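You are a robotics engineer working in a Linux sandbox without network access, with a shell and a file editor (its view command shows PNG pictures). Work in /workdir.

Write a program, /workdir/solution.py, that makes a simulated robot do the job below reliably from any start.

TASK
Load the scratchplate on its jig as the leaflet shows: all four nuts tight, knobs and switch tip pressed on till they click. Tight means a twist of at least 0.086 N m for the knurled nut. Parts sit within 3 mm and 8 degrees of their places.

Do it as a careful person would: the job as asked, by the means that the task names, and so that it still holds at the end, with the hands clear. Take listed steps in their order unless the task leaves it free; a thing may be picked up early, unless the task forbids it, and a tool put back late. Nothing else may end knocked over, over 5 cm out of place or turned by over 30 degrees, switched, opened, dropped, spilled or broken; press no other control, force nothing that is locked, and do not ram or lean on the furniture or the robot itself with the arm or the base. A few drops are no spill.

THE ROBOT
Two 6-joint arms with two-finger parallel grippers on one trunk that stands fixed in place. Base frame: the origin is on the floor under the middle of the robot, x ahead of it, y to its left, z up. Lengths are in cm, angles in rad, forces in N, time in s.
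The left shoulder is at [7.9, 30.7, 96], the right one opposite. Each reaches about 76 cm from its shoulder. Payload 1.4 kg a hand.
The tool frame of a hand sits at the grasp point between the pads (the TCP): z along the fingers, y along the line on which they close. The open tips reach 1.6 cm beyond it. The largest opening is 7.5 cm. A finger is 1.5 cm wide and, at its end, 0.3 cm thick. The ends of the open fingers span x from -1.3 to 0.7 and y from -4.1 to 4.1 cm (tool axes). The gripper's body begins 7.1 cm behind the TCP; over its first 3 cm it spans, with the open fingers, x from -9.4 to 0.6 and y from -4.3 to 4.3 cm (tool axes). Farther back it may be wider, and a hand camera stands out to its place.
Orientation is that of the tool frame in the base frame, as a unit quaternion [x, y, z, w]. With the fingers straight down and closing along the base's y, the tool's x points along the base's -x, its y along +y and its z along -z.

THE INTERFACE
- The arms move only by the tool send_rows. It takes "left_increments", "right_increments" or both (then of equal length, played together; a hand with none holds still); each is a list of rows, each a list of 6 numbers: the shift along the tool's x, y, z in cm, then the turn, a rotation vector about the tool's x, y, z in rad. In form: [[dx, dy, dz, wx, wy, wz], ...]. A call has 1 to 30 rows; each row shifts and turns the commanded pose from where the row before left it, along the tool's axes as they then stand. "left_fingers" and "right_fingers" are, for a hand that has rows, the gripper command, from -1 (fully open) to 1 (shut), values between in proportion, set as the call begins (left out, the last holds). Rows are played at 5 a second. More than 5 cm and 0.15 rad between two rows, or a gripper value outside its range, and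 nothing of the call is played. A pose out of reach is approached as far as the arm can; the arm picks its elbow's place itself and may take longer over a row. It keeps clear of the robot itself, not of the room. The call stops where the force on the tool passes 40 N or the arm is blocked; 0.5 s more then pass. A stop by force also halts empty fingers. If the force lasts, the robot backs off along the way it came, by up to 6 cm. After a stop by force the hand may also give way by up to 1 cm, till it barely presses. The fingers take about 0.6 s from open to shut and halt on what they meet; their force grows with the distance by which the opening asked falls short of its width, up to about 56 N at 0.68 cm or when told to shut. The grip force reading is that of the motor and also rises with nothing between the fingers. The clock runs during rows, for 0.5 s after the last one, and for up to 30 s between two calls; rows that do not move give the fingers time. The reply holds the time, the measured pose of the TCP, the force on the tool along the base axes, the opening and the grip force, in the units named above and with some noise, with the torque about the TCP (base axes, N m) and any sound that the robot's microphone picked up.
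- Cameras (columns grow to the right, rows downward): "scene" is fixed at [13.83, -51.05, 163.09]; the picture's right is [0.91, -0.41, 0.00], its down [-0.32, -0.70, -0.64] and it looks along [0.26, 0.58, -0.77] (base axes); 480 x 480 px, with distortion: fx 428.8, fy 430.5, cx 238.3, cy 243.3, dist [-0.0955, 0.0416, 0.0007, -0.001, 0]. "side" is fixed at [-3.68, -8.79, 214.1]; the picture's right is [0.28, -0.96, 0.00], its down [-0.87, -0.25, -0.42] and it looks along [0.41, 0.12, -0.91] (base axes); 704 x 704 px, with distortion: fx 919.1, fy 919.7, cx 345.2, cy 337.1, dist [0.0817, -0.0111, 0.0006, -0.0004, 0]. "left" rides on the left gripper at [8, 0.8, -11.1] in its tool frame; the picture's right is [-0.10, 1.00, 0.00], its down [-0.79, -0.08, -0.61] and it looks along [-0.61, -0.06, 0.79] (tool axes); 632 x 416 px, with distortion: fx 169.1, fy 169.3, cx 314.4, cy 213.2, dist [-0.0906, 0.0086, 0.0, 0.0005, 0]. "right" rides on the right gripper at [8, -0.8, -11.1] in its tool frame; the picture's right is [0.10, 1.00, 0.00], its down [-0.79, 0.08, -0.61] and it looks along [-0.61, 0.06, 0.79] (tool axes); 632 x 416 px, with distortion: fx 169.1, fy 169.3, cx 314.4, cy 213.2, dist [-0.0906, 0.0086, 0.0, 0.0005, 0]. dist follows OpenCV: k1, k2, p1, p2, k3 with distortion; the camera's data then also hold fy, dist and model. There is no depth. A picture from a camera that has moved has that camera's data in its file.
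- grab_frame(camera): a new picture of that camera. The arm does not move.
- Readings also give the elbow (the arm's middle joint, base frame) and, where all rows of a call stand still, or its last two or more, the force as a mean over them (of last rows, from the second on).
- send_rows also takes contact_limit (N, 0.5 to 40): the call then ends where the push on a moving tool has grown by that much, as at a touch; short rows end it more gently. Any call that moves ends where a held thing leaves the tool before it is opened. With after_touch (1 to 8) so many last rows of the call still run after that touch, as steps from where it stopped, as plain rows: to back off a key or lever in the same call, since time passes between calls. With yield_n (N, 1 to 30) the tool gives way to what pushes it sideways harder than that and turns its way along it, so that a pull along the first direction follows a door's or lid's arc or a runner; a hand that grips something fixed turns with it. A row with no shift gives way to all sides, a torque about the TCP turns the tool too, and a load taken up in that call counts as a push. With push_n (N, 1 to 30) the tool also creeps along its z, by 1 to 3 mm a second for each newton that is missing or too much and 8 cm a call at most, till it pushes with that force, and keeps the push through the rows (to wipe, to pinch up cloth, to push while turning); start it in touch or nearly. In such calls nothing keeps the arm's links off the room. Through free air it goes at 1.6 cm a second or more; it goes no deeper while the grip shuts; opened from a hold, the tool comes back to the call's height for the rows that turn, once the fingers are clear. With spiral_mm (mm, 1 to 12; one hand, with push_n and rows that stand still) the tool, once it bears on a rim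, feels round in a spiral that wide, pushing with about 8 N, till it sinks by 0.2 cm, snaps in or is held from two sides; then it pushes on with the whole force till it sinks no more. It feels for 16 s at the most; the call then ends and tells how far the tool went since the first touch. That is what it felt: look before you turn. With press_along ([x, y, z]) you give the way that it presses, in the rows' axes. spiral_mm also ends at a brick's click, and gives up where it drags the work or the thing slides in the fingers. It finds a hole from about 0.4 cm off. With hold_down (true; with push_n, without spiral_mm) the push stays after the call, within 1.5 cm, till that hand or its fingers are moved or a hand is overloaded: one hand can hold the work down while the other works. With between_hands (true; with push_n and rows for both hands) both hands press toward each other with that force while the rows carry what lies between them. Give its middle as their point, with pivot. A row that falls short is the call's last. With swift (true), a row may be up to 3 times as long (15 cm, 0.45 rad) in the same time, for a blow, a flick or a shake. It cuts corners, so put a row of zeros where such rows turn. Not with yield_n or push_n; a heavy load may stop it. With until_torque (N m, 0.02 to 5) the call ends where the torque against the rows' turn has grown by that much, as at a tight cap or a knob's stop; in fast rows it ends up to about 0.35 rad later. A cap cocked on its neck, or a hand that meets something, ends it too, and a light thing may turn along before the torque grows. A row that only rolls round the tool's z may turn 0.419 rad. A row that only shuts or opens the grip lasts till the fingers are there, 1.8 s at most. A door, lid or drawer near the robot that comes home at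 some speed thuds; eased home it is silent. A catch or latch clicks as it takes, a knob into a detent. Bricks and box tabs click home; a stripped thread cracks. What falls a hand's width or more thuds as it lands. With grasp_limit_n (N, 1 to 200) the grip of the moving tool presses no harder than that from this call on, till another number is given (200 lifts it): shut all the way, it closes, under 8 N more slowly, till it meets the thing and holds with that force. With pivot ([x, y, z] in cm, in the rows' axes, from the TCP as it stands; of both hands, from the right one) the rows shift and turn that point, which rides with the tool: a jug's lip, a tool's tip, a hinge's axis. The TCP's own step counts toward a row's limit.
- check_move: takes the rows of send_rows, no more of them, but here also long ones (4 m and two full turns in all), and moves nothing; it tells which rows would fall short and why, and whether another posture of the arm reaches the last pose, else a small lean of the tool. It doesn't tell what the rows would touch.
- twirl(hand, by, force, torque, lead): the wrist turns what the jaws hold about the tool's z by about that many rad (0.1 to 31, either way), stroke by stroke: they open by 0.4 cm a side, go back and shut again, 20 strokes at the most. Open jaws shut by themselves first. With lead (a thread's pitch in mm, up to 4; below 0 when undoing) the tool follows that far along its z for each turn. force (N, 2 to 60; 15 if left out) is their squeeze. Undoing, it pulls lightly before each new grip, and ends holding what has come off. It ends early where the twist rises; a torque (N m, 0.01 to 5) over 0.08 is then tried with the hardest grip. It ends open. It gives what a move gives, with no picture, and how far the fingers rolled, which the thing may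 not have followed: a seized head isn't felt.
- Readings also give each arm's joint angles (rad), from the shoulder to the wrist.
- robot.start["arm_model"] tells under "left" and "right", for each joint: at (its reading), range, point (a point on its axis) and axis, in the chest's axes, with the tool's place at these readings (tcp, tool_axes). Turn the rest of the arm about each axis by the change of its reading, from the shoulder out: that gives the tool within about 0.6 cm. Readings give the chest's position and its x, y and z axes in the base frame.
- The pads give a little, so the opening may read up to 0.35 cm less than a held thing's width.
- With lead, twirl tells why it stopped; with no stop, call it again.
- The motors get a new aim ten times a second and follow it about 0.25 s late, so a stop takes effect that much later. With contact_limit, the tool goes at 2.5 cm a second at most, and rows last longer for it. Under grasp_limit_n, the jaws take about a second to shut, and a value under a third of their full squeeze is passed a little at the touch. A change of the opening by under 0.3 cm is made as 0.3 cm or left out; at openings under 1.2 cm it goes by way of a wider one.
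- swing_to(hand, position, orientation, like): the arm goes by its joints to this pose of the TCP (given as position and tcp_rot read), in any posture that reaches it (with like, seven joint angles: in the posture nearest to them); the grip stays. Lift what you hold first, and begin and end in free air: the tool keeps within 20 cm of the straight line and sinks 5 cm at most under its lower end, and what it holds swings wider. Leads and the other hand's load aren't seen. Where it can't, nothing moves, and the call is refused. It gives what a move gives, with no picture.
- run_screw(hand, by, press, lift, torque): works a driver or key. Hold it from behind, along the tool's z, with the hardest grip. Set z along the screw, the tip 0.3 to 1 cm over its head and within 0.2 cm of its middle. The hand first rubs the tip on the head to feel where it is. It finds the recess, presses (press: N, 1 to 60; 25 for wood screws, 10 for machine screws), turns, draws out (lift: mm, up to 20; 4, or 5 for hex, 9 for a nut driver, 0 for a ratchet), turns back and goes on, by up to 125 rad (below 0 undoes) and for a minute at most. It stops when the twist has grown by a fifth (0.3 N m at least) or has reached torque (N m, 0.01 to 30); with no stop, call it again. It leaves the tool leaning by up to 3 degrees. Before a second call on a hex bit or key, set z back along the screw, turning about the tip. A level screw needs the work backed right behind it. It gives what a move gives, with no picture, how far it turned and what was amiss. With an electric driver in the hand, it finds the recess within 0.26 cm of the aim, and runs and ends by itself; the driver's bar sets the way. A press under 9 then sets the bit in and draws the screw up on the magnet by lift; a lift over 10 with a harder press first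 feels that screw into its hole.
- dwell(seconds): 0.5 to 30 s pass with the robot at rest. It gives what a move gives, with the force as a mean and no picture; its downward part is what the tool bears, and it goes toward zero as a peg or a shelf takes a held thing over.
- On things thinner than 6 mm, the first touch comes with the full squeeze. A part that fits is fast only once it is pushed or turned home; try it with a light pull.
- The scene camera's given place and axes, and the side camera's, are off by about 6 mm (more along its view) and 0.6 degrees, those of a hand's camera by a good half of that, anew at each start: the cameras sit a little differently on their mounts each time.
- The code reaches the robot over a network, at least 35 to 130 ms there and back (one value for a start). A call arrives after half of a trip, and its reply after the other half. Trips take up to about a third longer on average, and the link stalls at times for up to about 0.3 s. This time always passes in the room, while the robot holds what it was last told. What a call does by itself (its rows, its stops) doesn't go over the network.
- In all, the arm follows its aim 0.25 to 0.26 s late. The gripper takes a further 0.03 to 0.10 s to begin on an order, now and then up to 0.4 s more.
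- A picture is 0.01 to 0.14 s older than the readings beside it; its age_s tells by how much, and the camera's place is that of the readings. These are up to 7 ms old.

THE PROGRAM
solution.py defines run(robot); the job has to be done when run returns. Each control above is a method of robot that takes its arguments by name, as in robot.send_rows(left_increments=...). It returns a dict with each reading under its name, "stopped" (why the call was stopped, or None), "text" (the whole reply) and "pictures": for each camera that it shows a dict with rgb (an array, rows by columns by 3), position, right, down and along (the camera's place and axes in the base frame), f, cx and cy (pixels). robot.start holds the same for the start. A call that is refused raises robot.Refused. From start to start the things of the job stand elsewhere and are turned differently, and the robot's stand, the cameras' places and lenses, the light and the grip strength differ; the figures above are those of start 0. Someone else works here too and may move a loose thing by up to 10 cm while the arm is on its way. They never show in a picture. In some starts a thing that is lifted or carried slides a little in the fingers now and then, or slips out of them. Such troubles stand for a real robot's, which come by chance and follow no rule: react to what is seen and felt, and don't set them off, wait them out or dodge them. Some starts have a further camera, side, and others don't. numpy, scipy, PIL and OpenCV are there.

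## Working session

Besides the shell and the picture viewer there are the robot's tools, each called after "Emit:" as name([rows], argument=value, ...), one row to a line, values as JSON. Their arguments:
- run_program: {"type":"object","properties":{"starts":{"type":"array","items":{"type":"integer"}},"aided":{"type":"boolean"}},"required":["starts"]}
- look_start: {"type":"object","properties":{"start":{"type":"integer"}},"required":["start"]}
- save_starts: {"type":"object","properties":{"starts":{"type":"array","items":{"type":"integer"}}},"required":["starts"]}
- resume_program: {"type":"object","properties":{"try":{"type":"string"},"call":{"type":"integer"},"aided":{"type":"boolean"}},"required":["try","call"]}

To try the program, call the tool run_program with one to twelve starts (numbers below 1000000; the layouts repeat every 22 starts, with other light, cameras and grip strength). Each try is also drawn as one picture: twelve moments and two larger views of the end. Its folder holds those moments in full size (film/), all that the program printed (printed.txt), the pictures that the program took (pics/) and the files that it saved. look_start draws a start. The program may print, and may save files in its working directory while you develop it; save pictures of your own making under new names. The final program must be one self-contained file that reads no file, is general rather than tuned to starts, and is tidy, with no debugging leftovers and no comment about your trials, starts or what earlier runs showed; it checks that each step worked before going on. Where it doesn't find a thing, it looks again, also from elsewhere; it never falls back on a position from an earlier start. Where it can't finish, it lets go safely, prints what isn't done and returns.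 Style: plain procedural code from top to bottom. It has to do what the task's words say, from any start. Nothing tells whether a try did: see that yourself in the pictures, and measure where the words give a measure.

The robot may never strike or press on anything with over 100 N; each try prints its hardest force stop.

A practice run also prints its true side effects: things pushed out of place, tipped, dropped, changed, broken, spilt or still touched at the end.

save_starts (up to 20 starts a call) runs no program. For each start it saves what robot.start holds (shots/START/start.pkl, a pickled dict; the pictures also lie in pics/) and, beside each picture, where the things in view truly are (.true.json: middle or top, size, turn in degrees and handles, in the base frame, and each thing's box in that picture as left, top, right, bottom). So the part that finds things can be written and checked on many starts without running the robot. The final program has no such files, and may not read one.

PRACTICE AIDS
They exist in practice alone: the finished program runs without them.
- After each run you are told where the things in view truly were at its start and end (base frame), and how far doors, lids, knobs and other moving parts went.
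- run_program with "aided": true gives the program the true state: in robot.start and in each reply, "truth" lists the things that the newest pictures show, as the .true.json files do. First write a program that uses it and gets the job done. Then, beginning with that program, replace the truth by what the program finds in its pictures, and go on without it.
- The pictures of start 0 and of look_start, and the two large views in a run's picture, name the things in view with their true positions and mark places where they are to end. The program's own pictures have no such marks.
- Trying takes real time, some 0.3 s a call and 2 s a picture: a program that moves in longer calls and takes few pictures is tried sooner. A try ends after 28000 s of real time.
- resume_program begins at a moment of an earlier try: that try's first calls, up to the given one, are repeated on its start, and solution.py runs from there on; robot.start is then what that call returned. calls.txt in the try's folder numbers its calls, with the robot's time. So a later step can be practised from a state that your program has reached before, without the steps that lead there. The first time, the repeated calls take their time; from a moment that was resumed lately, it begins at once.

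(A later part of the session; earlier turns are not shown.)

```bash
cd /workdir && cat src/b_see.py
```

```text
# ---------------------------------------------------------------- pictures

EDGE_BLEED = 0.2


def project(view, points):
    """Pixels of points given in the camera's frame."""
    k1, k2, p1, p2 = view["dist"][:4]
    depth = np.maximum(points[..., 2], 1e-3)
    x, y = points[..., 0] / depth, points[..., 1] / depth
    r2 = np.minimum(x * x + y * y, 12)
    gain = 1 + k1 * r2 + k2 * r2 * r2
    return np.stack([(x * gain + 2 * p1 * x * y + p2 * (r2 + 2 * x * x)) * view["f"] + view["cx"],
                     (y * gain + p1 * (r2 + 2 * y * y) + 2 * p2 * x * y) * view["fy"] + view["cy"]], -1)


def pixels(view, points):
    """Pixels of bench points."""
    return project(view, apply(inv(view["pose"]), points))


def in_frame(view, spots, border=4):
    height, width = view["rgb"].shape[:2]
    return ((spots[..., 0] > border) & (spots[..., 0] < width - 1 - border)
            & (spots[..., 1] > border) & (spots[..., 1] < height - 1 - border))


def sample(image, spots, method=cv2.INTER_CUBIC):
    grid = np.clip(spots, -1e4, 1e4).astype(np.float32).reshape(len(spots), -1, 2)
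    values = cv2.remap(image, grid, None, method, borderMode=cv2.BORDER_REPLICATE)
    return values.reshape(spots.shape[:-1] + image.shape[2:])


def make_view(picture):
    view = {key: picture[key] for key in ("rgb", "f", "cx", "cy")}
    view["fy"] = picture.get("fy", picture["f"])
    view["dist"] = np.array(picture.get("dist", np.zeros(5)), float)
    view["soft"] = cv2.GaussianBlur(picture["rgb"].astype(np.float32), (0, 0), 0.7)
    u, _, v = np.linalg.svd(np.array([picture["right"], picture["down"], picture["along"]]).T)
    view["given"] = shift(picture["position"])
    view["given"][:3, :3] = u @ v
    view["pose"] = inv(state["bench"]) @ view["given"]
    view["hidden"] = np.zeros(picture["rgb"].shape[:2], np.uint8)
    return view


def find_edges(image, spots, normals, span):
    """The steepest fall of brightness along each normal: its place and its steepness."""
    steps = np.arange(-span - 1, span + 1.01, 0.5)
    profile = sample(image, spots[:, None] + steps[None, :, None] * normals[:, None])
    fall, steps = profile[:, :-2] - profile[:, 2:], steps[1:-1]
    best = np.clip(np.argmax(fall * np.exp(-0.3 * (steps / span) ** 2), 1), 1, len(steps) - 2)
    before, peak, after = (fall[np.arange(len(best)), best + k] for k in (-1, 0, 1))
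    offset = steps[best] + 0.5 * np.clip(0.5 * (before - after) / np.minimum(before - 2 * peak + after, -1e-6), -1, 1)
    return spots + offset[:, None] * normals, np.where(abs(offset) < span, peak, 0)


def edge_normals(view, pose, points, along, outward):
    """Pixels of edge points and the picture's normals there, pointing the outward way."""
    spots = project(view, apply(pose, points))
    tangent = project(view, apply(pose, points + 0.01 * along)) - spots
    normals = tangent[:, ::-1] * [1, -1] / (np.linalg.norm(tangent, axis=1, keepdims=True) + 1e-12)
    side = ((project(view, apply(pose, points + 0.01 * outward)) - spots) * normals).sum(1)
    return spots, normals * np.sign(side)[:, None]


# ------------------------------------------------------------- own fingers

FINGER_EDGES = [((-0.49, 0.0, 1.57), (-1.88, 0.0, -0.03), 8, (0, -1, 0)),
                ((-1.88, 0.0, -0.03), (-5.13, 0.24, -3.59), 6, (0, -1, 0)),
                ((0.64, 0.28, 1.6), (0.64, 0.76, -1.16), 8, (0, 1, 0)),
                ((0.64, 0.76, -1.16), (0.66, 2.28, -4.84), 16, (0, 1, 0)),
                ((0.6, 0.0, 1.58), (-0.49, 0.0, 1.57), 2, (0, -1, 0)),
                ((0.6, 0.1, 1.59), (0.63, 0.18, 1.59), 1, (0, 0, 1))]
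FINGER_BLOCKS = [[(0.62, 0, 1.6), (0.62, 0.28, 1.6), (-0.5, 0, 1.6), (0.64, 0.76, -1.16), (0.64, 0, -1.16),
                  (-2.9, 0.07, -1.16)],
                 [(0.64, 0.76, -1.16), (0.64, 0, -1.16), (-2.9, 0.07, -1.16), (0.66, 2.3, -4.84),
                  (0.66, 2.6, -6.7), (-7.5, 0.3, -6.0), (-7.5, 2.6, -7.0)]]
BODY_BLOCKS = [[(x, y, z) for x, z in ((0.7, -6.6), (-9.4, -7), (0.9, -10.4)) for y in (-4.9, 4.9)],
               [(x, y, z) for x in (-7.5, -1.0) for y in (-3.0, 3.0) for z in (-10, -15)]]


def on_finger(points, side, opening):
    return np.asarray(points, float) * [1, side, 1] + [0, side * opening / 2, 0]


def fit_mount(hand, view, opening):
    """Refine where the camera sits on the hand from the outline of the empty fingers."""
    arm = state[hand]
    points, along, outward = [], [], []
    for side in (1, -1):
        for start, end, count, way in FINGER_EDGES:
            start, end = on_finger([start, end], side, opening)
            for share in (np.arange(count) + 0.8) / (count + 0.6):
                points.append(start + share * (end - start))
                along.append(end - start)
                outward.append(np.multiply(way, [1, side, 1]))
    points, along, outward = np.array(points), np.array(along), np.array(outward)
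    grey = view["soft"].mean(2)
    spread = np.array([0.25, 0.25, 0.35, 0.004, 0.004, 0.004])
    offset = to_six(inv(CAMERA_MOUNT[hand]) @ arm["mount"])
    for span in (3, 2) if len(arm["finger_edges"]) > 2 else (10, 7, 5, 3, 2):
        spots, normals = edge_normals(view, inv(arm["mount"]), points, along, outward)
        found, steep = find_edges(-grey, spots, normals, span)
        good = (steep > 5) & (sample(grey, found - 1.6 * normals) < 80)
        edges = arm["finger_edges"] + [(points[good], found[good], normals[good])]
        known, seen, ways = (np.vstack(column) for column in zip(*edges))

        def misses(six):
            spots = project(view, apply(inv(CAMERA_MOUNT[hand] @ to_pose(six)), known))
            return ((spots - seen) * ways).sum(1) - EDGE_BLEED

        for _ in range(3):
            miss, slope = jacobian(misses, offset)
            weight = 4 / (1 + (miss / max(0.3, span / 5)) ** 2) / np.sqrt(len(edges))
            offset = offset - np.linalg.solve(slope.T @ (weight[:, None] * slope) + np.diag(spread ** -2),
                                              slope.T @ (weight * miss) + offset / spread ** 2)
        arm["mount"] = CAMERA_MOUNT[hand] @ to_pose(offset)
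    arm["finger_edges"] = edges


def hand_mask(hand, view, opening):
    """Pixels that the hand itself covers."""
    mask = np.zeros(view["rgb"].shape[:2], np.uint8)
    blocks = [on_finger(block, side, opening) for block in FINGER_BLOCKS for side in (1, -1)] + BODY_BLOCKS
    for block in blocks:
        spots = project(view, apply(inv(state[hand]["mount"]), block))
        cv2.fillConvexPoly(mask, cv2.convexHull(np.round(spots * 16).astype(np.int32)), 1, shift=4)
    return cv2.dilate(mask, np.ones((3, 3), np.uint8))


# ----------------------------------------------------------------- the jig

SLOTS = [(2.5, 7.6), (2.5, 2.0), (2.5, -3.6)]
STUDS = [(-4.8, 4.8), (-4.8, 0.0), (-4.8, -4.8), (-3.6, -9.5)]


def oblong(length, width, radius=0.0, middle=(0, 0), count=5):
    """Outline of a rectangle with round corners, anticlockwise."""
    outline = []
    for k, (sx, sy) in enumerate(((1, 1), (-1, 1), (-1, -1), (1, -1))):
        for angle in (k + np.linspace(0, 1, count if radius else 1)) * np.pi / 2:
            point = (sx * (length / 2 - radius) + radius * np.cos(angle), sy * (width / 2 - radius) + radius * np.sin(angle))
            if not outline or min(norm(np.subtract(point, outline[i])) for i in (0, -1)) > 1e-6:
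                outline.append(point)
    return np.array(outline) + middle


def disc(diameter, middle=(0, 0), count=24):
    angles = np.arange(count) * 2 * np.pi / count
    return np.c_[np.cos(angles), np.sin(angles)] * diameter / 2 + middle


def pot_pocket(middle):
    angles = np.linspace(-1.78, 1.78, 15)
    return np.vstack([np.c_[np.cos(angles), np.sin(angles)] * 1.235, [(-1.945, 0.845), (-1.945, -0.845)]]) + middle


JIG_OUTLINE = oblong(18.0, 26.6, 0.86)
POCKETS = ([oblong(8.44, 2.49, 1.245, slot, 7) for slot in SLOTS]
           + [oblong(1.7, 1.9, 0, STUDS[0]), pot_pocket(STUDS[1]), pot_pocket(STUDS[2]), oblong(2.48, 1.99, 0, STUDS[3])])


def edge_points(outline, height, spacing, sign=1):
    """Points, tangents and outward normals along an anticlockwise outline."""
    rows = []
    for start, end in zip(outline, np.roll(outline, -1, 0)):
        length = norm(end - start)
        dx, dy = (end - start) / length
        count = max(1, int(round(length / spacing)))
        for share in (np.arange(count) + 0.75) / (count + 0.5):
            rows.append([[*(start + share * (end - start)), height], [dx, dy, 0], [sign * dy, -sign * dx, 0]])
    return np.array(rows)


JIG_EDGES = np.vstack([edge_points(JIG_OUTLINE, JIG_TOP, 0.55)]
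                      + [edge_points(pocket, JIG_TOP, 0.45, -1) for pocket in POCKETS])


def track_jig(view, pose, spans, spread, edges=JIG_EDGES):
    """Camera pose from the jig's edges: the pose, its information matrix, the edges that agree and that show."""
    points, along, outward = edges.transpose(1, 0, 2)
    red, warmth = view["soft"][..., 0].copy(), view["soft"][..., 0] - view["soft"][..., 2]
    hidden = cv2.dilate(view["hidden"], np.ones((5, 5), np.uint8))
    offset = np.zeros(6)
    for span in spans:
        into = inv(pose @ to_pose(offset))
        spots, normals = edge_normals(view, into, points, along, outward)
        found, steep = find_edges(red, spots, normals, span)
        inside = sample(red, found - 2 * normals)
        usable = (apply(into, points)[:, 2] > 1) & in_frame(view, spots) & (sample(hidden, spots, cv2.INTER_NEAREST) == 0)
        good = usable & (steep > 6) & (sample(warmth, found - 2 * normals) > 0.27 * inside)
        if good.sum() < 25:
            return pose, np.zeros((6, 6)), 0, int(usable.sum())

        def misses(six):
            spots = project(view, apply(inv(pose @ to_pose(six)), points[good]))
            return ((spots - found[good]) * normals[good]).sum(1) + EDGE_BLEED

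        for _ in range(3):
            miss, slope = jacobian(misses, offset)
            weight = 4 / (1 + (miss / max(0.3, span / 6)) ** 2)
            information = slope.T @ (weight[:, None] * slope)
            offset = offset - np.linalg.solve(information + np.diag(spread ** -2),
                                              slope.T @ (weight * miss) + offset / spread ** 2)
    return pose @ to_pose(offset), information, int((abs(miss) < 0.7).sum()), int(usable.sum())


def catch_jig(view, pose, edges=JIG_EDGES):
    """Like track_jig, but from a camera pose that may be several degrees off."""
    points, _, outward = edges.transpose(1, 0, 2)
    soft = cv2.GaussianBlur(view["soft"], (0, 0), 1.4)
    woodiness = np.clip(soft[..., 0] - soft[..., 2], 0, None) * soft[..., 0]
    sides = np.stack([apply(inv(pose), points + k * outward) for k in (-0.5, 0.5)])
    scores = []
    for a in np.linspace(-0.16, 0.16, 19):
        for b in np.linspace(-0.16, 0.16, 19):
            for c in (-0.08, 0.0, 0.08):
                values = sample(woodiness, project(view, apply(to_pose([0, 0, 0, a, b, c]), sides)), cv2.INTER_LINEAR)
                scores.append(((values[0] - values[1]).sum(), (a, b, c)))
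    spread = np.array([3, 3, 3, 0.2, 0.2, 0.2])
    fits = [track_jig(view, pose @ inv(to_pose([0, 0, 0, *angles])), (12, 8, 6, 4, 3, 2, 2), spread, edges)
            for _, angles in sorted(scores, reverse=True)[:4]]
    return max(fits, key=lambda fit: fit[2])


def look(hand, steady=True):
    """A picture of a hand's camera, with its bench pose and that of the tool. steady: the hand touches nothing."""
    arm = state[hand]
    if arm["hurried"]:
        state["reply"], arm["hurried"] = state["robot"].dwell(seconds=0.5), False
    view = make_view(state["robot"].grab_frame(camera=hand)["pictures"][hand])
    view["hand"], view["opening"] = hand, reading(hand, "gripper_width")
    if arm["held"] is None and view["opening"] > 4.5 and len(arm["finger_edges"]) < 10:
        fit_mount(hand, view, view["opening"])
    view["mount"], view["hidden"] = arm["mount"], hand_mask(hand, view, view["opening"])
    view["read"] = view["given"] @ inv(CAMERA_MOUNT[hand])
    view["read"][:3, 3] = reading(hand, "position")
    arm["drift"] = np.eye(4)
    view["pose"] = true_pose(hand, view["read"]) @ arm["mount"]
    locate(view, steady)
    return view


def locate(view, steady):
    """Correct a view's pose by the jig, where that shows, and teach the arm from it."""
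    hand, arm = view["hand"], state[view["hand"]]
    carry(hand, view["pose"] @ inv(arm["mount"]))
    shown = np.ones(len(JIG_EDGES), bool)
    for planes in solids(state["parts"]):
        shown &= ~behind(JIG_EDGES[:, 0], view["pose"][:3, 3], planes, -0.15)
    if len(arm["sights"]) < 3:
        pose, information, agreeing, usable = catch_jig(view, view["pose"], JIG_EDGES[shown])
    else:
        spread = np.array([0.1, 0.1, 0.08, 0.004, 0.004, 0.004]) * max(1, 20 / len(arm["sights"]))
        pose, information, agreeing, usable = track_jig(view, view["pose"], (5, 3, 2, 2), spread, JIG_EDGES[shown])
    view["fixed"], view["agree"] = agreeing > max(40 if arm["sights"] else 90, 0.65 * usable), (agreeing, usable)
    if view["fixed"]:
        view["pose"] = pose
        if steady:
            cover = inv(information + np.eye(6)) + np.diag(np.array([0.05, 0.05, 0.05, 0.0015, 0.0015, 0.0015]) ** 2)
            arm["sights"].append((view["read"], pose, np.linalg.cholesky(inv(cover)).T))
            calibrate(hand)
        arm["drift"] = inv(true_pose(hand, view["read"])) @ pose @ inv(arm["mount"])
    view["tool"] = view["pose"] @ inv(arm["mount"])
    carry(hand, view["tool"])


def from_above(view, height, xs, ys):
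    """The picture laid out on a level plane, rows along x, and where it is valid."""
    grid = np.stack([*np.meshgrid(xs, ys, indexing="ij"), np.full((len(xs), len(ys)), height)], -1)
    points = apply(inv(view["pose"]), grid)
    spots = project(view, points)
    valid = (points[..., 2] > 1) & in_frame(view, spots, 1) & (sample(view["hidden"], spots, cv2.INTER_NEAREST) == 0)
    return sample(view["soft"], spots, cv2.INTER_LINEAR), valid


def jig_guesses(view):
    """Scored places (x, y, yaw) where the view shows something like the jig."""
    cell = 0.5
    xs, ys = np.arange(5, 105, cell), np.arange(-70, 90, cell)
    image, valid = from_above(view, JIG_TOP, xs, ys)
    wood = ((image[..., 0] > 1.45 * image[..., 2]) & (image[..., 0] > 1.03 * image[..., 1])
            & (image[..., 1] > 0.68 * image[..., 0]) & (image[..., 0] > 100))
    evidence = np.where(valid, np.where(wood, 1.0, -1.0), 0).astype(np.float32)
    guesses = []
    for yaw in np.arange(-np.pi, np.pi, rad(6)):
        stencil = np.zeros((81, 81), np.float32)
        for outlines, value in (([oblong(22, 30.6, 2)], -1.2), ([JIG_OUTLINE], 1), (POCKETS, -3)):
            for outline in outlines:
                spots = outline @ turn(2, yaw)[:2, :2].T / cell + 40
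                cv2.fillConvexPoly(stencil, np.round(spots[:, ::-1] * 16).astype(np.int32), value, shift=4)
        scores = cv2.filter2D(evidence, -1, stencil - 0.15 * (stencil > 0), borderType=cv2.BORDER_CONSTANT)
        i, j = np.unravel_index(np.argmax(scores), scores.shape)
        guesses.append((float(scores[i, j]), xs[i], ys[j], yaw))
    return sorted(guesses, reverse=True)[:2]


def set_bench(pose):
    aims = {hand: read_pose(hand, state[hand]["aim"]) for hand in SIDE}
    state["bench"] = pose
    for hand in SIDE:
        state[hand]["aim"] = true_pose(hand, aims[hand])


def find_jig():
    """Set the bench frame: guess from all cameras, confirm with the left hand's."""
    robot, level = state["robot"], shift(0, 0, BENCH_HEIGHT)
    fixed = [name for name in robot.start["pictures"] if name not in SIDE]
    for corner, heading in (((40, 26, 19), 0.0), ((34, 20, 20), -0.35), ((32, 28, 20), 0.45), ((46, 18, 20), -0.2)):
        set_bench(level)
        move("left", hand_pose(corner, heading, 0.35), rest=3)
        views = [make_view(robot.grab_frame(camera=name)["pictures"][name]) for name in fixed]
        view = make_view(robot.grab_frame(camera="left")["pictures"]["left"])
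        fit_mount("left", view, reading("left", "gripper_width"))
        view["hidden"] = hand_mask("left", view, reading("left", "gripper_width"))
        for _, x, y, yaw in sorted(sum((jig_guesses(one) for one in views + [view]), []), reverse=True):
            bench = level @ flat(x, y, yaw)
            pose, _, agreeing, usable = catch_jig(view, inv(bench) @ view["given"])
            if agreeing > max(150, 0.55 * usable):
                for one in views:
                    seen, _, count, _ = track_jig(one, inv(bench) @ one["given"], (4, 3, 2, 2),
                                                  np.array([1, 1, 1, 0.03, 0.03, 0.05]))
                    if count > 200:
                        found = one["given"] @ inv(seen)
                        bench = level @ flat(found[0, 3], found[1, 3], yaw_of(found))
                set_bench(bench)
                return
    raise Trouble("the jig was not found")
```

```bash
cd /workdir && cat src/c_parts.py
```

```text
# ------------------------------------------------------------------- parts

def prism(outline, bottom, top, sharp=False):
    """An upright convex solid: its bounding planes and points along its edges."""
    rim = edge_points(outline, 0.0, 0.3)
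    sides = np.roll(outline, -1, 0) - outline
    normals = np.c_[sides[:, 1], -sides[:, 0]] / np.linalg.norm(sides, axis=1, keepdims=True)
    planes = np.vstack([np.c_[normals, np.zeros(len(normals)), -(normals * outline).sum(1)],
                        [[0, 0, 1, -top], [0, 0, -1, bottom]]])
    return dict(outline=outline, bottom=bottom, top=top, rim=rim, planes=planes, sharp=sharp)


def stadium(length, width):
    return oblong(length, width, width / 2, count=6)


def rod(diameter, bottom, top):
    return prism(disc(diameter, count=max(12, int(diameter * 11))), bottom, top)


def box(length, width, bottom, top, middle=(0, 0)):
    return prism(oblong(length, width, 0, middle), bottom, top, True)


SHAPES = {
    "pickup": [prism(stadium(8.36, 2.42), 0, 0.17), prism(stadium(6.47, 1.26), 0.17, 1.75),
               prism(stadium(6.6, 1.39), 1.75, 1.9)],
    "cap": [prism(stadium(6.98, 1.84), 0, 1.82)],
    "switch": [box(1.53, 1.76, 0, 2.53), rod(0.87, 2.53, 3.32), rod(0.38, 3.32, 4.93)],
    "pot": [rod(2.38, 0, 1.37), box(0.9, 1.58, 0, 1.16, (-1.44, 0)), rod(0.86, 1.37, 2.29), rod(0.59, 2.29, 3.68),
            *(box(0.38, 0.26, 0.3, 1.17, (-1.71, y)) for y in (-0.5, 0, 0.5))],
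    "jack": [box(2.35, 1.85, 0, 2.18), rod(0.91, 2.18, 3.07)],
    "nut": [rod(1.52, 0, 0.38), rod(0.98, 0.37, 0.38)],
    "knob": [rod(1.9, 0, 1.49)],
    "tip": [rod(0.84, 0, 1.55)],
    "strip": [box(19.3, 2.8, 0, 0.3)],
    "peg": [rod(1.2, 0, 2.0)],
}


PLATE_OUTLINE = np.array([
    (6.95, 11.4), (6.4, 11.52), (5.7, 11.45), (5.25, 11.22), (4.45, 10.6), (2.95, 10.2), (1.75, 10.13), (-1.2, 10.13),
    (-2.3, 10.28), (-3.65, 10.68), (-4.5, 11.22), (-5.5, 12.12), (-6.2, 12.48), (-6.7, 12.56), (-7.35, 12.44),
    (-7.76, 12.2), (-8.03, 11.8), (-8.13, 11.2), (-7.72, 8.9), (-7.52, 6.5), (-7.52, -5.05), (-7.33, -7.0),
    (-6.9, -8.85), (-6.55, -9.9), (-5.85, -10.9), (-4.95, -11.58), (-4.0, -11.92), (-3.3, -11.98), (-2.2, -11.82),
    (-1.63, -11.52), (-1.2, -10.9), (-0.48, -8.45), (0.08, -7.24), (0.55, -6.9), (1.45, -6.58), (2.05, -6.48),
    (7.0, -6.37), (7.5, -6.18), (7.88, -5.77), (8.13, -4.5), (8.12, -0.7), (7.78, 9.45), (7.6, 10.75), (7.35, 11.12)])
PLATE_HOLES = [stadium(7.1, 1.92) + slot for slot in SLOTS] + [disc(1.0, stud, 12) for stud in STUDS]
PLATE_THICKNESS = 0.2
SHAPES["plate"] = np.vstack([edge_points(PLATE_OUTLINE, PLATE_THICKNESS * 0.75, 0.6)]
                            + [edge_points(hole, PLATE_THICKNESS * 0.75, 0.35, -1) for hole in PLATE_HOLES])


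PLATE_BODIES = [prism(piece[ConvexHull(piece).vertices], 0, PLATE_THICKNESS)
                for piece in (PLATE_OUTLINE[PLATE_OUTLINE[:, 1] > -7.3], PLATE_OUTLINE[19:33])]
JIG_BODY = prism(JIG_OUTLINE, 0, JIG_TOP)


def moved_planes(planes, pose):
    return planes @ inv(pose)


def hull_planes(points):
    return np.unique(ConvexHull(points).equations.round(5), axis=0)


def behind(points, eye, planes, margin=0.03):
    """Which points a convex solid hides from the eye."""
    start, end = points @ planes[:, :3].T + planes[:, 3] + margin, planes[:, :3] @ eye + planes[:, 3] + margin
    share = start / np.where(abs(start - end) < 1e-9, 1e-9, start - end)
    enter = np.where(start > 0, np.where(end > 0, 2, share), 0).max(1)
    leave = np.where((start <= 0) & (end > 0), share, 1).min(1)
    return enter < leave


def seen_edges(shape, eye):
    """Points, tangents and outward normals of a shape's edges that show from an eye, in its frame."""
    rows = []
    for solid in shape:
        rim = solid["rim"]
        facing = ((eye - rim[:, 0]) * rim[:, 2]).sum(1) > 0
        for height, way in ((solid["top"], 1), (solid["bottom"], -1)):
            edge = rim[facing | (way * (eye[2] - height) > 0)].copy()
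            edge[:, 0, 2] = height
            rows.append(edge)
        front = solid["planes"][:-2] @ np.append(eye, 1) > 0
        count = max(1, int((solid["top"] - solid["bottom"]) / 0.25))
        heights = solid["bottom"] + (np.arange(count) + 1) / (count + 1) * (solid["top"] - solid["bottom"])
        for k in np.flatnonzero((front != np.roll(front, 1)) | (front & solid["sharp"])):
            outward = solid["planes"][k, :3] + solid["planes"][:-2][k - 1, :3]
            rows.append([[[*solid["outline"][k], z], [0, 0, 1], outward] for z in heights])
    rows = np.vstack(rows)
    for solid in shape if len(shape) > 1 else ():
        rows = rows[~behind(rows[:, 0], eye, solid["planes"])]
    return rows


def hand_solids(view):
    """The hand's own solids in a view, as planes in the bench frame."""
    tool = view["pose"] @ inv(view["mount"])
    blocks = [on_finger(block, side, view["opening"]) for block in FINGER_BLOCKS for side in (1, -1)]
    return [moved_planes(hull_planes(block), tool) for block in blocks + BODY_BLOCKS]


def shown_edges(view, shape, pose, others=()):
    """Edges of a shape at a bench pose that neither the hand nor other solids hide in a view."""
    eye = view["pose"][:3, 3]
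    rows = shape if isinstance(shape, np.ndarray) else seen_edges(shape, apply(inv(pose), eye))
    points = apply(pose, rows[:, 0])
    if "solids" not in view:
        view["solids"] = hand_solids(view)
    keep = in_frame(view, pixels(view, points)) & (apply(inv(view["pose"]), points)[:, 2] > 1)
    for planes in view["solids"]:
        keep &= ~behind(points, eye, planes, -0.1)
    for planes in others:
        keep &= ~behind(points, eye, planes)
    return rows[keep]


def contrast(view):
    """The picture with its dark tones spread, and the local direction of its edges."""
    if "tones" not in view:
        view["tones"] = 110 * np.log(view["soft"] + 25)
        across, down = (cv2.Sobel(view["tones"], -1, *order) / 8 for order in ((1, 0), (0, 1)))
        grain = np.dstack([(across ** 2 - down ** 2).mean(2), 2 * (across * down).mean(2), (across ** 2 + down ** 2).mean(2)])
        grain = cv2.GaussianBlur(grain, (0, 0), 0.6)
        view["grain"] = grain[..., :2] / (grain[..., 2:] + 16)
    return view["tones"], view["grain"]


def spots_at(view, poses, points):
    """Pixels of a thing's points for each of its poses."""
    into = inv(view["pose"]) @ poses
    return project(view, np.einsum("kij,nj->kni", into[:, :3, :3], points) + into[:, None, :3, 3])


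def edge_agreement(view, spots, normals):
    """From -1 to 1 for each spot: how well an edge of the picture runs across the normal there."""
    grain = sample(contrast(view)[1], spots, cv2.INTER_LINEAR)
    return grain[..., 0] * (normals[:, 0] ** 2 - normals[:, 1] ** 2) + grain[..., 1] * 2 * normals[:, 0] * normals[:, 1]


def edge_scores(views, shape, poses, others=()):
    """How well the edges in the views fit each of many poses, all near the middle one."""
    middle, total, count = poses[len(poses) // 2], np.zeros(len(poses)), 0
    for view in views:
        rows = shown_edges(view, shape, middle, others)
        if len(rows) > 5:
            normals = edge_normals(view, inv(view["pose"]) @ middle, *rows.transpose(1, 0, 2))[1]
            total += edge_agreement(view, spots_at(view, poses, rows[:, 0]), normals).sum(1)
            count += len(rows)
    return total / (count + 10)


def grain_round(view, poses, points):
    """The direction of the picture's edges at and round a thing's points, for each of its poses."""
    around = 1.2 * np.array([(0, 0), (1, 0), (-1, 0), (0, 1), (0, -1)])
    return sample(contrast(view)[1], spots_at(view, poses, points)[:, :, None] + around, cv2.INTER_LINEAR)


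def search_pose(views, shape, poses, others=()):
    scores = edge_scores(views, shape, poses, others)
    return poses[np.argmax(scores)], float(scores.max())


def nearest_edges(view, spots, normals, span):
    """The strongest change of colour along each normal: how far off it is, and its strength."""
    steps = np.arange(-span - 1, span + 1.01, 0.5)
    along = normals[:, ::-1] * [1, -1]
    line = spots[:, None] + steps[None, :, None] * normals[:, None]
    profile = sum(sample(contrast(view)[0], line + k * along[:, None]) for k in (-0.7, 0.7)) / 2
    change, steps = profile[:, 2:] - profile[:, :-2], steps[1:-1]
    strength = np.sqrt((change ** 2).mean(2))
    peaks = (strength[:, 1:-1] >= strength[:, :-2]) & (strength[:, 1:-1] >= strength[:, 2:])
    best = 1 + np.argmax(peaks * np.minimum(strength[:, 1:-1], 25) * np.exp(-(steps[1:-1] / span) ** 2), 1)
    before, peak, after = (strength[np.arange(len(best)), best + k] for k in (-1, 0, 1))
    offset = steps[best] + 0.5 * np.clip(0.5 * (before - after) / np.minimum(before - 2 * peak + after, -1e-6), -1, 1)
    rise = change[np.arange(len(best)), best].mean(1)
    return offset + PART_BLEED * np.tanh(rise / 20), np.where(peaks.any(1), peak, 0)


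PART_BLEED = 0.33


def fit_pose(views, shape, pose, spread, others=(), frame=None, spans=(2.5, 2, 1.5, 1.5)):
    """Refine a shape's pose by its edges. spread: how far it may be off, along and about the frame's axes."""
    frame = pose if frame is None else frame
    spread, offset = np.maximum(spread, 1e-4), np.zeros(6)

    def placed(six):
        return frame @ to_pose(six) @ inv(frame) @ pose

    for span in spans:
        found = []
        for view in views:
            rows = shown_edges(view, shape, placed(offset), others)
            if len(rows) > 5:
                spots, normals = edge_normals(view, inv(view["pose"]) @ placed(offset), *rows.transpose(1, 0, 2))
                away, strength = nearest_edges(view, spots, normals, span)
                found.append((view, rows[:, 0], spots + away[:, None] * normals, normals, strength))
        if not found:
            return pose, 0.0
        trust = np.concatenate([np.clip((strength - 2.5) / 8, 0, 1) for *_, strength in found])

        def misses(six):
            return np.concatenate([((pixels(view, apply(placed(six), points)) - seen) * normals).sum(1)
                                   for view, points, seen, normals, _ in found])

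        for _ in range(2):
            miss, slope = jacobian(misses, offset)
            weight = 2 * trust / (1 + (miss / (span / 3.5)) ** 2)
            offset = offset - np.linalg.solve(slope.T @ (weight[:, None] * slope) + np.diag(spread ** -2),
                                              slope.T @ (weight * miss) + offset / spread ** 2)
    return placed(offset), float((trust * (abs(miss) < 0.6)).sum() / (len(miss) + 5))


# ------------------------------------------------------------ finding them

def tints(view):
    """Lightness, redness and blueness of each pixel, as logarithms, against the green bench top."""
    if "tints" not in view:
        logs = np.log(view["soft"] + 6)
        values = np.dstack([logs.mean(2), logs[..., 0] - logs[..., 1], logs[..., 2] - logs[..., 1]])
        green = values[(view["hidden"] == 0) & (values[..., 1] + values[..., 2] < -0.2) & (values[..., 1] < -0.02)]
        view["tints"] = values - (np.median(green, 0) if len(green) > 500 else np.array([4.6, -0.15, -0.23])).astype(np.float32)
    return view["tints"]


COLOURS = {
    "green": ((0.0, 0.0, 0.0), (0.6, 0.06, 0.06)),
    "cream": ((0.65, 0.24, 0.02), (0.25, 0.06, 0.07)),
    "black": ((-0.9, 0.22, 0.12), (0.5, 0.07, 0.10)),
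    "steel": ((0.3, 0.22, 0.08), (0.45, 0.06, 0.09)),
    "brass": ((-0.1, 0.43, -0.55), (0.5, 0.10, 0.25)),
    "shell": ((-0.4, 0.85, -0.28), (0.5, 0.22, 0.25)),
    "coil": ((-1.0, 0.72, -0.55), (0.5, 0.25, 0.35)),
    "copper": ((-0.5, 0.85, -0.54), (0.5, 0.14, 0.2)),
    "wood": ((0.25, 0.40, -0.25), (0.45, 0.06, 0.09)),
    "amber": ((0.0, 0.66, -0.75), (0.5, 0.14, 0.3)),
}


def likeness(values, colours):
    """From 0 to 1: how much tints look like the nearest of some colours."""
    return np.max([np.exp(-0.3 * (((values - mean) / spread) ** 2).sum(-1))
                   for mean, spread in np.float32([COLOURS[name] for name in colours.split()])], 0)


# What shows of each kind: colours, height, filled outline, holes in it, weight.
PATCHES = {
    "plate": [("shell", 1.4, PLATE_OUTLINE, PLATE_HOLES, 1.0)],
    "cap": [("cream", 1.8, stadium(7.0, 1.8), [], 1.0)],
    "pickup": [("black coil", 0.3, stadium(8.3, 2.3), [], 0.9), ("steel", 1.9, stadium(6.0, 0.6), [], 0.6)],
    "jack": [("black", 1.9, oblong(2.35, 1.85), [], 0.8), ("steel", 2.8, disc(0.9), [], 0.6)],
    "pot": [("steel", 1.3, disc(2.3), [], 0.8), ("brass", 3.1, disc(0.6), [], 0.5),
            ("brass coil", 1.1, oblong(0.7, 1.5, 0, (-1.55, 0)), [], 0.5)],
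    "knob": [("black", 1.3, disc(1.9), [], 1.3)],
    "strip": [("wood brass", 0.3, oblong(19.3, 2.8), [], 1.3)],
    "nut": [("brass", 1.75, disc(1.5), [disc(0.8)], 1.3)],
    "switch": [("steel", 2.55, oblong(1.55, 1.75), [], 0.9), ("steel", 3.2, disc(0.8), [], 0.5)],
    "tip": [("amber", 0.4, oblong(1.5, 0.7), [], 1.3)],
}
COUNTS = {"plate": 1, "cap": 3, "pickup": 3, "jack": 1, "pot": 2, "knob": 2, "strip": 1, "nut": 4, "switch": 1, "tip": 1}
PERIODS = {"plate": 2 * np.pi, "pot": 2 * np.pi, "tip": 2 * np.pi, "knob": 0.0, "nut": 0.0}
ROUND = ("knob", "nut", "tip")
REST_HEIGHTS = {"plate": 1.2, "nut": 1.32, "tip": 0.42}
CELL = 0.2
BENCH_REGION = (-27.5, 16, -52, 20)
LYING = turn(1, np.pi / 2) @ shift(0, 0, -0.78)


def resting(kind, x, y, yaw):
    """Pose of a loose part as it lies about on the bench."""
    return flat(x, y, yaw, REST_HEIGHTS.get(kind, 0.0)) @ (LYING if kind == "tip" else np.eye(4))


def colour_layer(views, colours, height, xs, ys):
    """For a level grid: how much its points look like some colours, in the mean over the views."""
    grid = np.stack([*np.meshgrid(xs, ys, indexing="ij"), np.full((len(xs), len(ys)), height)], -1).astype(np.float32)
    total, weights = 0.0, 2e-5
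    for view in views:
        points = apply(inv(view["pose"]), grid)
        spots = project(view, points)
        distance = np.linalg.norm(points, axis=-1)
        valid = (points[..., 2] > 1) & in_frame(view, spots, 2) & (sample(view["hidden"], spots, cv2.INTER_NEAREST) == 0)
        weight = valid * (view["pose"][2, 3] - height) / distance ** 3
        total, weights = total + weight * sample(likeness(tints(view), colours), spots, cv2.INTER_LINEAR), weights + weight
    return (total / weights).astype(np.float32)


def stencil(outline, holes, yaw):
    """Weights that sum the inside of an outline and subtract a band round it."""
    half = int(np.linalg.norm(outline, axis=1).max() / CELL) + 5
    fine = np.zeros((8 * half + 4,) * 2, np.uint8)
    for shape, value in [(outline, 255)] + [(hole, 0) for hole in holes]:
        spots = (shape @ turn(2, yaw)[:2, :2].T / CELL + half) * 4 + 1.5
        cv2.fillPoly(fine, [np.round(spots[:, ::-1] * 16).astype(np.int32)], value, shift=4)
    band = cv2.dilate(fine, cv2.getStructuringElement(cv2.MORPH_ELLIPSE, (29, 29))) - cv2.dilate(fine, np.ones((5, 5)))
    inside, band = (cv2.resize(mask.astype(np.float32), None, fx=0.25, fy=0.25, interpolation=cv2.INTER_AREA)
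< truncated lines 302-323 >
...best), best.shape)
        found.append((float(best[i, j]), xs[i], ys[j], best_yaw[i, j]))
        best[max(0, i - 7):i + 8, max(0, j - 7):j + 8] = -9
    return found


def corners(solid):
    return np.vstack([np.c_[solid["outline"], np.full(len(solid["outline"]), z)] for z in (solid["bottom"], solid["top"])])


def bodies(kind):
    return PLATE_BODIES if kind == "plate" else SHAPES[kind]


def points_of(kind, pose):
    return apply(pose, np.vstack([corners(solid) for solid in bodies(kind)]))


def grounded(kind, pose, height=0.0):
    """The pose moved up or down till its lowest point is at a height."""
    return shift(0, 0, height - points_of(kind, pose)[:, 2].min()) @ pose


def upright(part):
    return part["pose"][2, 2] > 0.8


def solids(parts, but=None):
    """The parts' convex solids as planes in the bench frame."""
    return [moved_planes(solid["planes"], part["pose"]) for part in parts if part is not but
            for solid in bodies(part["kind"])]


def carry(hand, tool):
    """Move the held part along with the tool."""
    part = state[hand]["held"]
    if part:
        part["pose"] = tool @ part["grip"]


def nearest_views(views, pose, count):
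    """The views that show a place best."""
    def worth(view):
        point = apply(inv(view["pose"]), pose[:3, 3] + [0, 0, 1])
        spot = project(view, point)[None]
        clear = point[2] > 1 and in_frame(view, spot, 10)[0] and not sample(view["hidden"], spot, cv2.INTER_NEAREST)[0]
        return clear * view["pose"][2, 3] / norm(point) ** 3
    return [view for view in sorted(views, key=worth, reverse=True)[:count] if worth(view) > 0]


def nudges(pose, reach_by, count, yaws=(0.0,)):
    """Poses on a level grid round one, turned about the upright; the given one is in the middle."""
    steps = np.linspace(-reach_by, reach_by, count)
    x, y, yaw = (grid.ravel() for grid in np.meshgrid(steps, steps, yaws, indexing="ij"))
    return flat(pose[0, 3] + x, pose[1, 3] + y, yaw) @ shift(-pose[0, 3], -pose[1, 3]) @ pose


def colour_match(views, kind, pose):
    """From 0 to 1: how well the views show a kind's colours at a pose."""
    if kind in COATS and pose[2, 2] < 0.8:
        return float(coat_scores(views, kind, pose[None])[0])
    base = pose @ inv(resting(kind, 0, 0, 0))
    matches, weights = [], []
    for colours, height, outline, holes, weight in PATCHES[kind]:
        middle = outline.mean(0)
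        inner = middle + (edge_points(outline, height, 0.4)[:, 0, :2] - middle) * (0.85 if holes else 0.6)
        points = apply(base, np.c_[inner, np.full(len(inner), height)])
        values = []
        for view in views:
            spots = pixels(view, points)
            clear = in_frame(view, spots) & (sample(view["hidden"], spots, cv2.INTER_NEAREST) == 0)
            values += list(likeness(sample(tints(view), spots, cv2.INTER_LINEAR), colours)[clear])
        matches.append(np.mean(values) if values else 0.0)
        weights.append(weight)
    return float(np.average(matches, weights=weights))


LEVEL = np.array([0.2, 0.2, 0.0, 0.0, 0.0, 0.06])


def amber_blot(view, point):
    """The tip's blot near a point: the eye, the ray to its middle, and its long axis. None if there is none."""
    eye = view["pose"][:3, 3]
    across = np.linalg.svd((point - eye)[None])[2][1:]
    grid = np.stack(np.meshgrid(*[np.arange(-2.6, 2.6, 0.05)] * 2), -1)
    _, redness, blueness = np.moveaxis(sample(tints(view), pixels(view, point + grid @ across), cv2.INTER_LINEAR), -1, 0)
    amber = cv2.morphologyEx(((redness > 0.36) & (blueness < -0.42)).astype(np.uint8), cv2.MORPH_CLOSE, round_kernel(0.3))
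    outlines = cv2.findContours(amber, cv2.RETR_EXTERNAL, cv2.CHAIN_APPROX_SIMPLE)[0]
    filled = [cv2.fillConvexPoly(np.zeros_like(amber), cv2.convexHull(outline), 1) for outline in outlines]
    blots = [grid[mask > 0] for mask in filled if 150 < mask.sum() < 1050]
    if not blots:
        return None
    blot = min(blots, key=lambda blot: norm(blot.mean(0)))
    ray, (spreads, axes) = point + blot.mean(0) @ across - eye, np.linalg.eigh(np.cov(blot.T))
    return eye, ray / norm(ray), axes[:, 1] @ across * (1 - spreads[0] / spreads[1])


def fit_tip(views, pose):
    """The tip's pose near a guess, standing or lying, and how far its blots are from that in the worst view."""
    middle = apply(pose, (0, 0, 0.78))
    blots = [amber_blot(view, middle) for view in views]
    if any(blot is None for blot in blots):
        return pose, np.inf
    eyes, rays, axes = (np.array(column) for column in zip(*blots))
    across, normals = np.eye(3) - rays[:, :, None] * rays[:, None], np.cross(rays, axes)
    way = np.linalg.eigh(normals[:, :2].T @ normals[:, :2])[1][:, 0]
    way = way * np.copysign(1, way @ pose[:2, 2])
    fits = []
    for height, stance in ((0.78, turn(1, np.pi * (pose[2, 2] < -0.8)) @ shift(0, 0, -0.78)), (0.42, LYING)):
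        z = support(middle) + height
        x, y = np.linalg.solve(across.sum(0)[:2, :2], np.einsum("nij,nj->i", across, eyes - [0, 0, z])[:2])
        found = flat(x, y, np.arctan2(way[1], way[0]), z) @ stance
        misses = np.linalg.norm(np.einsum("nij,nj->ni", across, eyes - [x, y, z]), axis=1)
        fits.append((found, float(np.hypot(misses, 0.7 * normals @ found[:3, 2]).max())))
    return min(fits, key=lambda fit: fit[1])


def hollowness(view, middle, axis, length, diameter):
    """How much the end of a round part toward the camera looks like a dark hole in a lighter ring.

    Also which end that is: 1 is the one that the axis points to."""
    ray = view["pose"][:3, 3] - middle
    end, across, on_face = np.sign(ray @ axis), np.linalg.svd(ray[None])[2][1:], np.linalg.svd(axis[None])[2][1:]
    centres = middle + end * axis * length / 2 + HOLE_GRID[6:-6, 6:-6].reshape(-1, 1, 2) @ across
    red = view["rgb"][..., 0].astype(np.float32)
    face = sample(red, pixels(view, centres + np.vstack([(0, 0), disc(0.72 * diameter, count=10)]) @ on_face))
    side = sample(red, pixels(view, middle + disc(0.3, count=6) @ across)).mean()
    return float((np.sort(face[:, 1:], 1)[:, :2].mean(1) - face[:, 0]).max() / side), end


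# The colours of each kind's solids, and how it may lie when it has fallen: its tilt and its turn about its own axis.
COATS = {"pickup": ("black", "coil copper", "black"), "cap": ("cream",), "switch": ("steel",) * 3,
         "pot": ("steel", "coil amber", "steel", "brass amber"), "jack": ("black", "steel"), "knob": ("black",), "nut": ("brass",)}
SIDEWAYS = [(np.pi / 2, 0), (np.pi / 2, np.pi / 2)]
FALLEN = {"pickup": [(1.85, 0), (np.pi, 0)], "cap": [(np.pi / 2, 0)], "switch": SIDEWAYS, "jack": SIDEWAYS,
          "pot": [(tilt, k * np.pi / 4) for tilt in (np.pi / 2, 1.94) for k in range(8)], "knob": [(np.pi / 2, 0)], "nut": []}


def coat_scores(views, kind, poses, others=()):
    """From 0 to 1: how well the colours in the views fit each of many poses, all near the middle one."""
    middle, total, count = poses[len(poses) // 2], np.zeros(len(poses)), 0
    hiding = list(others) + solids([dict(kind=kind, pose=middle)])
    for solid, colours in zip(SHAPES[kind], COATS[kind]):
        rim, low, high = solid["rim"][::2, 0], solid["bottom"], solid["top"]
        inner = rim.mean(0) + 0.6 * (rim - rim.mean(0))
        points = np.vstack([inner + [0, 0, z] for z in (low, high)]
                           + [rim + [0, 0, z] for z in np.linspace(low, high, int((high - low) / 0.4) + 2)[1:-1]] + [rim[:0]])
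        for view in views:
            shown = shown_edges(view, points[:, None], middle, hiding)[:, 0]
            if len(shown):
                if colours not in view:
                    view[colours] = likeness(tints(view), colours)
                total += sample(view[colours], spots_at(view, poses, shown), cv2.INTER_LINEAR).sum(1)
                count += len(shown)
    return total / (count + 5)


def centre_of(kind, pose):
    points = points_of(kind, np.eye(4))
    return apply(pose, (points.min(0) + points.max(0)) / 2)


def fit_stance(views, kind, point, others):
    """The best of all the ways in which a kind can rest near a point: its pose, and how well edges and colours fit."""
    def best(poses):
        scores = edge_scores(views, SHAPES[kind], poses, others) + coat_scores(views, kind, poses, others)
        return poses[np.argmax(scores)], float(scores.max())

    def refined(pose):
        pose = best(nudges(pose, 0.24, 7, np.linspace(-0.16, 0.16, 9)))[0]
        level, tipped = (best(fit_pose(views, SHAPES[kind], pose, spread, others, shift(centre_of(kind, pose)), spans)[0][None])
                         for spread, spans in ((LEVEL, (2, 1.5)), (np.array([0.3, 0.3, 0.3, 0.2, 0.2, 0.1]), (4, 3, 2, 1.5))))
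        floating = points_of(kind, tipped[0])[:, 2].min() > support(point) + 0.5
        return tipped if tipped[1] > level[1] + 0.12 and not floating else level

    fits = []
    for tilt, spin in [(0, 0)] + FALLEN[kind]:
        stance = turn(0, tilt) @ turn(2, spin) @ shift(-centre_of(kind, np.eye(4)))
        period = 2 * np.pi if np.sin(tilt) > 0.1 else PERIODS.get(kind, np.pi)
        fits += [best(nudges(flat(*point[:2], yaw) @ grounded(kind, stance, support(point)), 1.2, 13))
                 for yaw in np.arange(0, max(period - 0.01, 0.01), np.pi / 10)]
    return max((refined(pose) for pose, _ in sorted(fits, key=lambda fit: -fit[1])[:6]), key=lambda fit: fit[1])


def blots(views, kind, near, count):
    """The points where something new with a kind's colours lies on the bench or the jig; those near a point come first."""
    xs, ys = np.arange(*BENCH_REGION[:2], CELL), np.arange(*BENCH_REGION[2:], CELL)
    grid = np.stack(np.meshgrid(xs, ys, indexing="ij"), -1)
    index, tops = cells(grid), level_tops()
    plate = (paint(of_kind("plate")) > paint([]))[index]
    known = cv2.dilate(paint(state["parts"]) - tops, round_kernel(0.3))[index] > 0
    was_free = (cv2.dilate(np.float32(state["bare"]), round_kernel(1.2)) + tops)[index] > 0
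    own, plain, shell = (colour_layer(views, colours, tops[index] + 0.6, xs, ys)
                         for colours in (" ".join(COATS[kind]), "green wood", "shell"))
    layer = own * (1 - np.where(plate, shell, plain)) ** 2 * (was_free & ~known)
    size = np.ptp(points_of(kind, np.eye(4)), axis=0).max() ** 0.5 / CELL
    scores = cv2.GaussianBlur(layer, (0, 0), 0.35 * size) - cv2.GaussianBlur(layer, (0, 0), 1.2 * size)
    scores = scores / (1 + ((grid - near[:2]) ** 2).sum(-1) / 200)
    points = []
    for _ in range(count):
        i, j = np.unravel_index(np.argmax(scores), scores.shape)
        points.append(np.array([xs[i], ys[j], tops[index][i, j] + 0.8]))
        scores[max(0, i - 8):i + 9, max(0, j - 8):j + 9] = -9
    return points


def pin_down(views, kind, pose, reach_by=0.4, others=(), any_yaw=False):
    """Best pose of a resting part near a guess, and how well its edges and its colours fit."""
    period = PERIODS.get(kind, np.pi) if abs(pose[2, 2]) > 0.8 else 2 * np.pi
    yaws = np.linspace(-0.12, 0.12, 7) * (0.4 if kind in ("plate", "strip") else 1) if period else (0.0,)
    about = shift(pose[:3, 3])
    fits = []
    for yaw in np.arange(0, period - 0.01, np.pi if kind == "tip" else np.pi / 12) if any_yaw and period else (0.0,):
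        guess = about @ turn(2, yaw) @ inv(about) @ pose
        found, edges = search_pose(views, SHAPES[kind], nudges(guess, reach_by, 2 * int(reach_by / 0.1) + 1, yaws), others)
        fits.append((edges + 0.6 * colour_match(views, kind, found), edges, found))
    _, edges, found = max(fits, key=lambda fit: fit[0])
    if kind == "pot":
        fits = [search_pose(views, SHAPES[kind], nudges(found @ turn(2, yaw), 0.12, 5), others)
                for yaw in np.linspace(-0.28, 0.28, 15)]
        found, edges = max(fits, key=lambda fit: fit[1] - 0.25 * (not any_yaw) * abs(yaw_of(inv(pose) @ fit[0])))
    found, _ = fit_pose(views, SHAPES[kind], found, LEVEL * [1, 1, 1, 1, 1, period > 0], others, shift(found[:3, 3]))
    return found, edges, colour_match(views, kind, found)


def fit_plate(views, pose, pivot):
    """The plate's pose near a guess, from which it may have slid and tipped about a frame, and how well its edges fit."""
    shape, others = SHAPES["plate"], solids([part for part in state["parts"] if part["kind"] != "plate"])

    def refined(guess):
        for spans in ((4, 3), (2, 1.5, 1.5)):
            guess, fit = fit_pose(views, shape, guess, np.array([0.3, 0.3, 0.4, 0.05, 0.05, 0.03]), others, None, spans)
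        return guess, fit

    best = refined(pose)
    if best[1] < 0.55:
        x, y, z = (grid.ravel() for grid in np.meshgrid(np.linspace(-1.4, 1.4, 15), (-0.2, 0, 0.2), np.linspace(-1.4, 1.4, 15)))
        guesses = [search_pose(views, shape, pivot @ shift(x, y, z) @ turn(1, pitch) @ turn(0, roll) @ inv(pivot) @ pose, others)
                   for pitch in np.linspace(-0.54, 0.54, 37) for roll in ((-0.05, 0, 0.05) if abs(pitch) < 0.25 else (0,))]
        fits = [refined(guess) for guess, _ in sorted(guesses, key=lambda guess: -guess[1])[:6]]
        best = max(fits + [best], key=lambda fit: fit[1])
    return best


def overlap(kind, pose, part):
    """Whether a kind at a pose would stand where another part is."""
    points = apply(inv(part["pose"]) @ pose, [corners(solid).mean(0) for solid in bodies(kind)])
    return any((points @ solid["planes"][:-2, :3].T + solid["planes"][:-2, 3]).max(1).min() < 0.3
               for solid in bodies(part["kind"]))


def along_strip(views, strip):
    """The places on the strip whose edges look most like a nut."""
    found = []
    for x in np.arange(-9.0, 9.1, 0.6):
        guess = resting("nut", *apply(strip["pose"], [x, 0, 0])[:2], 0.0)
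        pose, edges = search_pose(nearest_views(views, guess, 5), SHAPES["nut"], nudges(guess, 0.3, 7))
        found.append((edges, pose[0, 3], pose[1, 3], 0.0))
    return sorted(found, reverse=True)


def identify(views, kind, known, region):
    """Likely loose parts of a kind that are not among the known ones, with their scores, the best first."""
    strips = [part for part in known if part["kind"] == "strip"]
    if kind == "nut":
        guesses = sum((along_strip(views, strip) for strip in strips), [])
        known = [part for part in known if part["kind"] != "strip"]
    else:
        guesses = candidates(views, kind, region, COUNTS[kind] + 5)
    found = []
    for score, x, y, yaw in guesses:
        pose = resting(kind, x, y, yaw)
        if score > 0.15 and not any(overlap(kind, pose, part) for part in known + [one for _, one in found]):
            near = nearest_views(views, pose, 5)
            pose, edges, match = pin_down(near, kind, pose, 0.4, [JIG_BODY["planes"]], kind in ("pot", "jack", "switch", "tip"))
            found.append((score + edges + match, dict(kind=kind, pose=pose, placed=False, views=[], marks=(score, edges, match))))
    return sorted(found, key=lambda one: -one[0])
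```

```bash
cd /workdir && sed -n 298,326p src/c_parts.py
```

```text
        spots = (shape @ turn(2, yaw)[:2, :2].T / CELL + half) * 4 + 1.5
        cv2.fillPoly(fine, [np.round(spots[:, ::-1] * 16).astype(np.int32)], value, shift=4)
    band = cv2.dilate(fine, cv2.getStructuringElement(cv2.MORPH_ELLIPSE, (29, 29))) - cv2.dilate(fine, np.ones((5, 5)))
    inside, band = (cv2.resize(mask.astype(np.float32), None, fx=0.25, fy=0.25, interpolation=cv2.INTER_AREA)
                    for mask in (fine, band))
    return inside / inside.sum() - band / band.sum()


def candidates(views, kind, region, count):
    """The places in a region (x from, x to, y from, y to) whose colours look most like a kind."""
    large = kind in ("plate", "strip")
    margin = 14 if large else 5
    xs, ys = (np.arange(low - margin, high + margin, CELL) for low, high in (region[:2], region[2:]))
    layers = [colour_layer(views, colours, height, xs, ys) for colours, height, *_ in PATCHES[kind]]
    yaws = np.arange(0, PERIODS.get(kind, np.pi) + 1e-3, rad(3 if large else 10))
    best, best_yaw = np.full(layers[0].shape, -9.0), np.zeros(layers[0].shape)
    for yaw in yaws:
        scores = sum(weight * cv2.filter2D(layer, -1, stencil(outline, holes, yaw))
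                     for layer, (_, _, outline, holes, weight) in zip(layers, PATCHES[kind]))
        best_yaw[scores > best] = yaw
        best = np.maximum(best, scores)
    edge = int(margin / CELL)
    best[:edge], best[-edge:], best[:, :edge], best[:, -edge:] = -9, -9, -9, -9
    found = []
    for _ in range(count):
        i, j = np.unravel_index(np.argmax(best), best.shape)
        found.append((float(best[i, j]), xs[i], ys[j], best_yaw[i, j]))
        best[max(0, i - 7):i + 8, max(0, j - 7):j + 8] = -9
    return found
```

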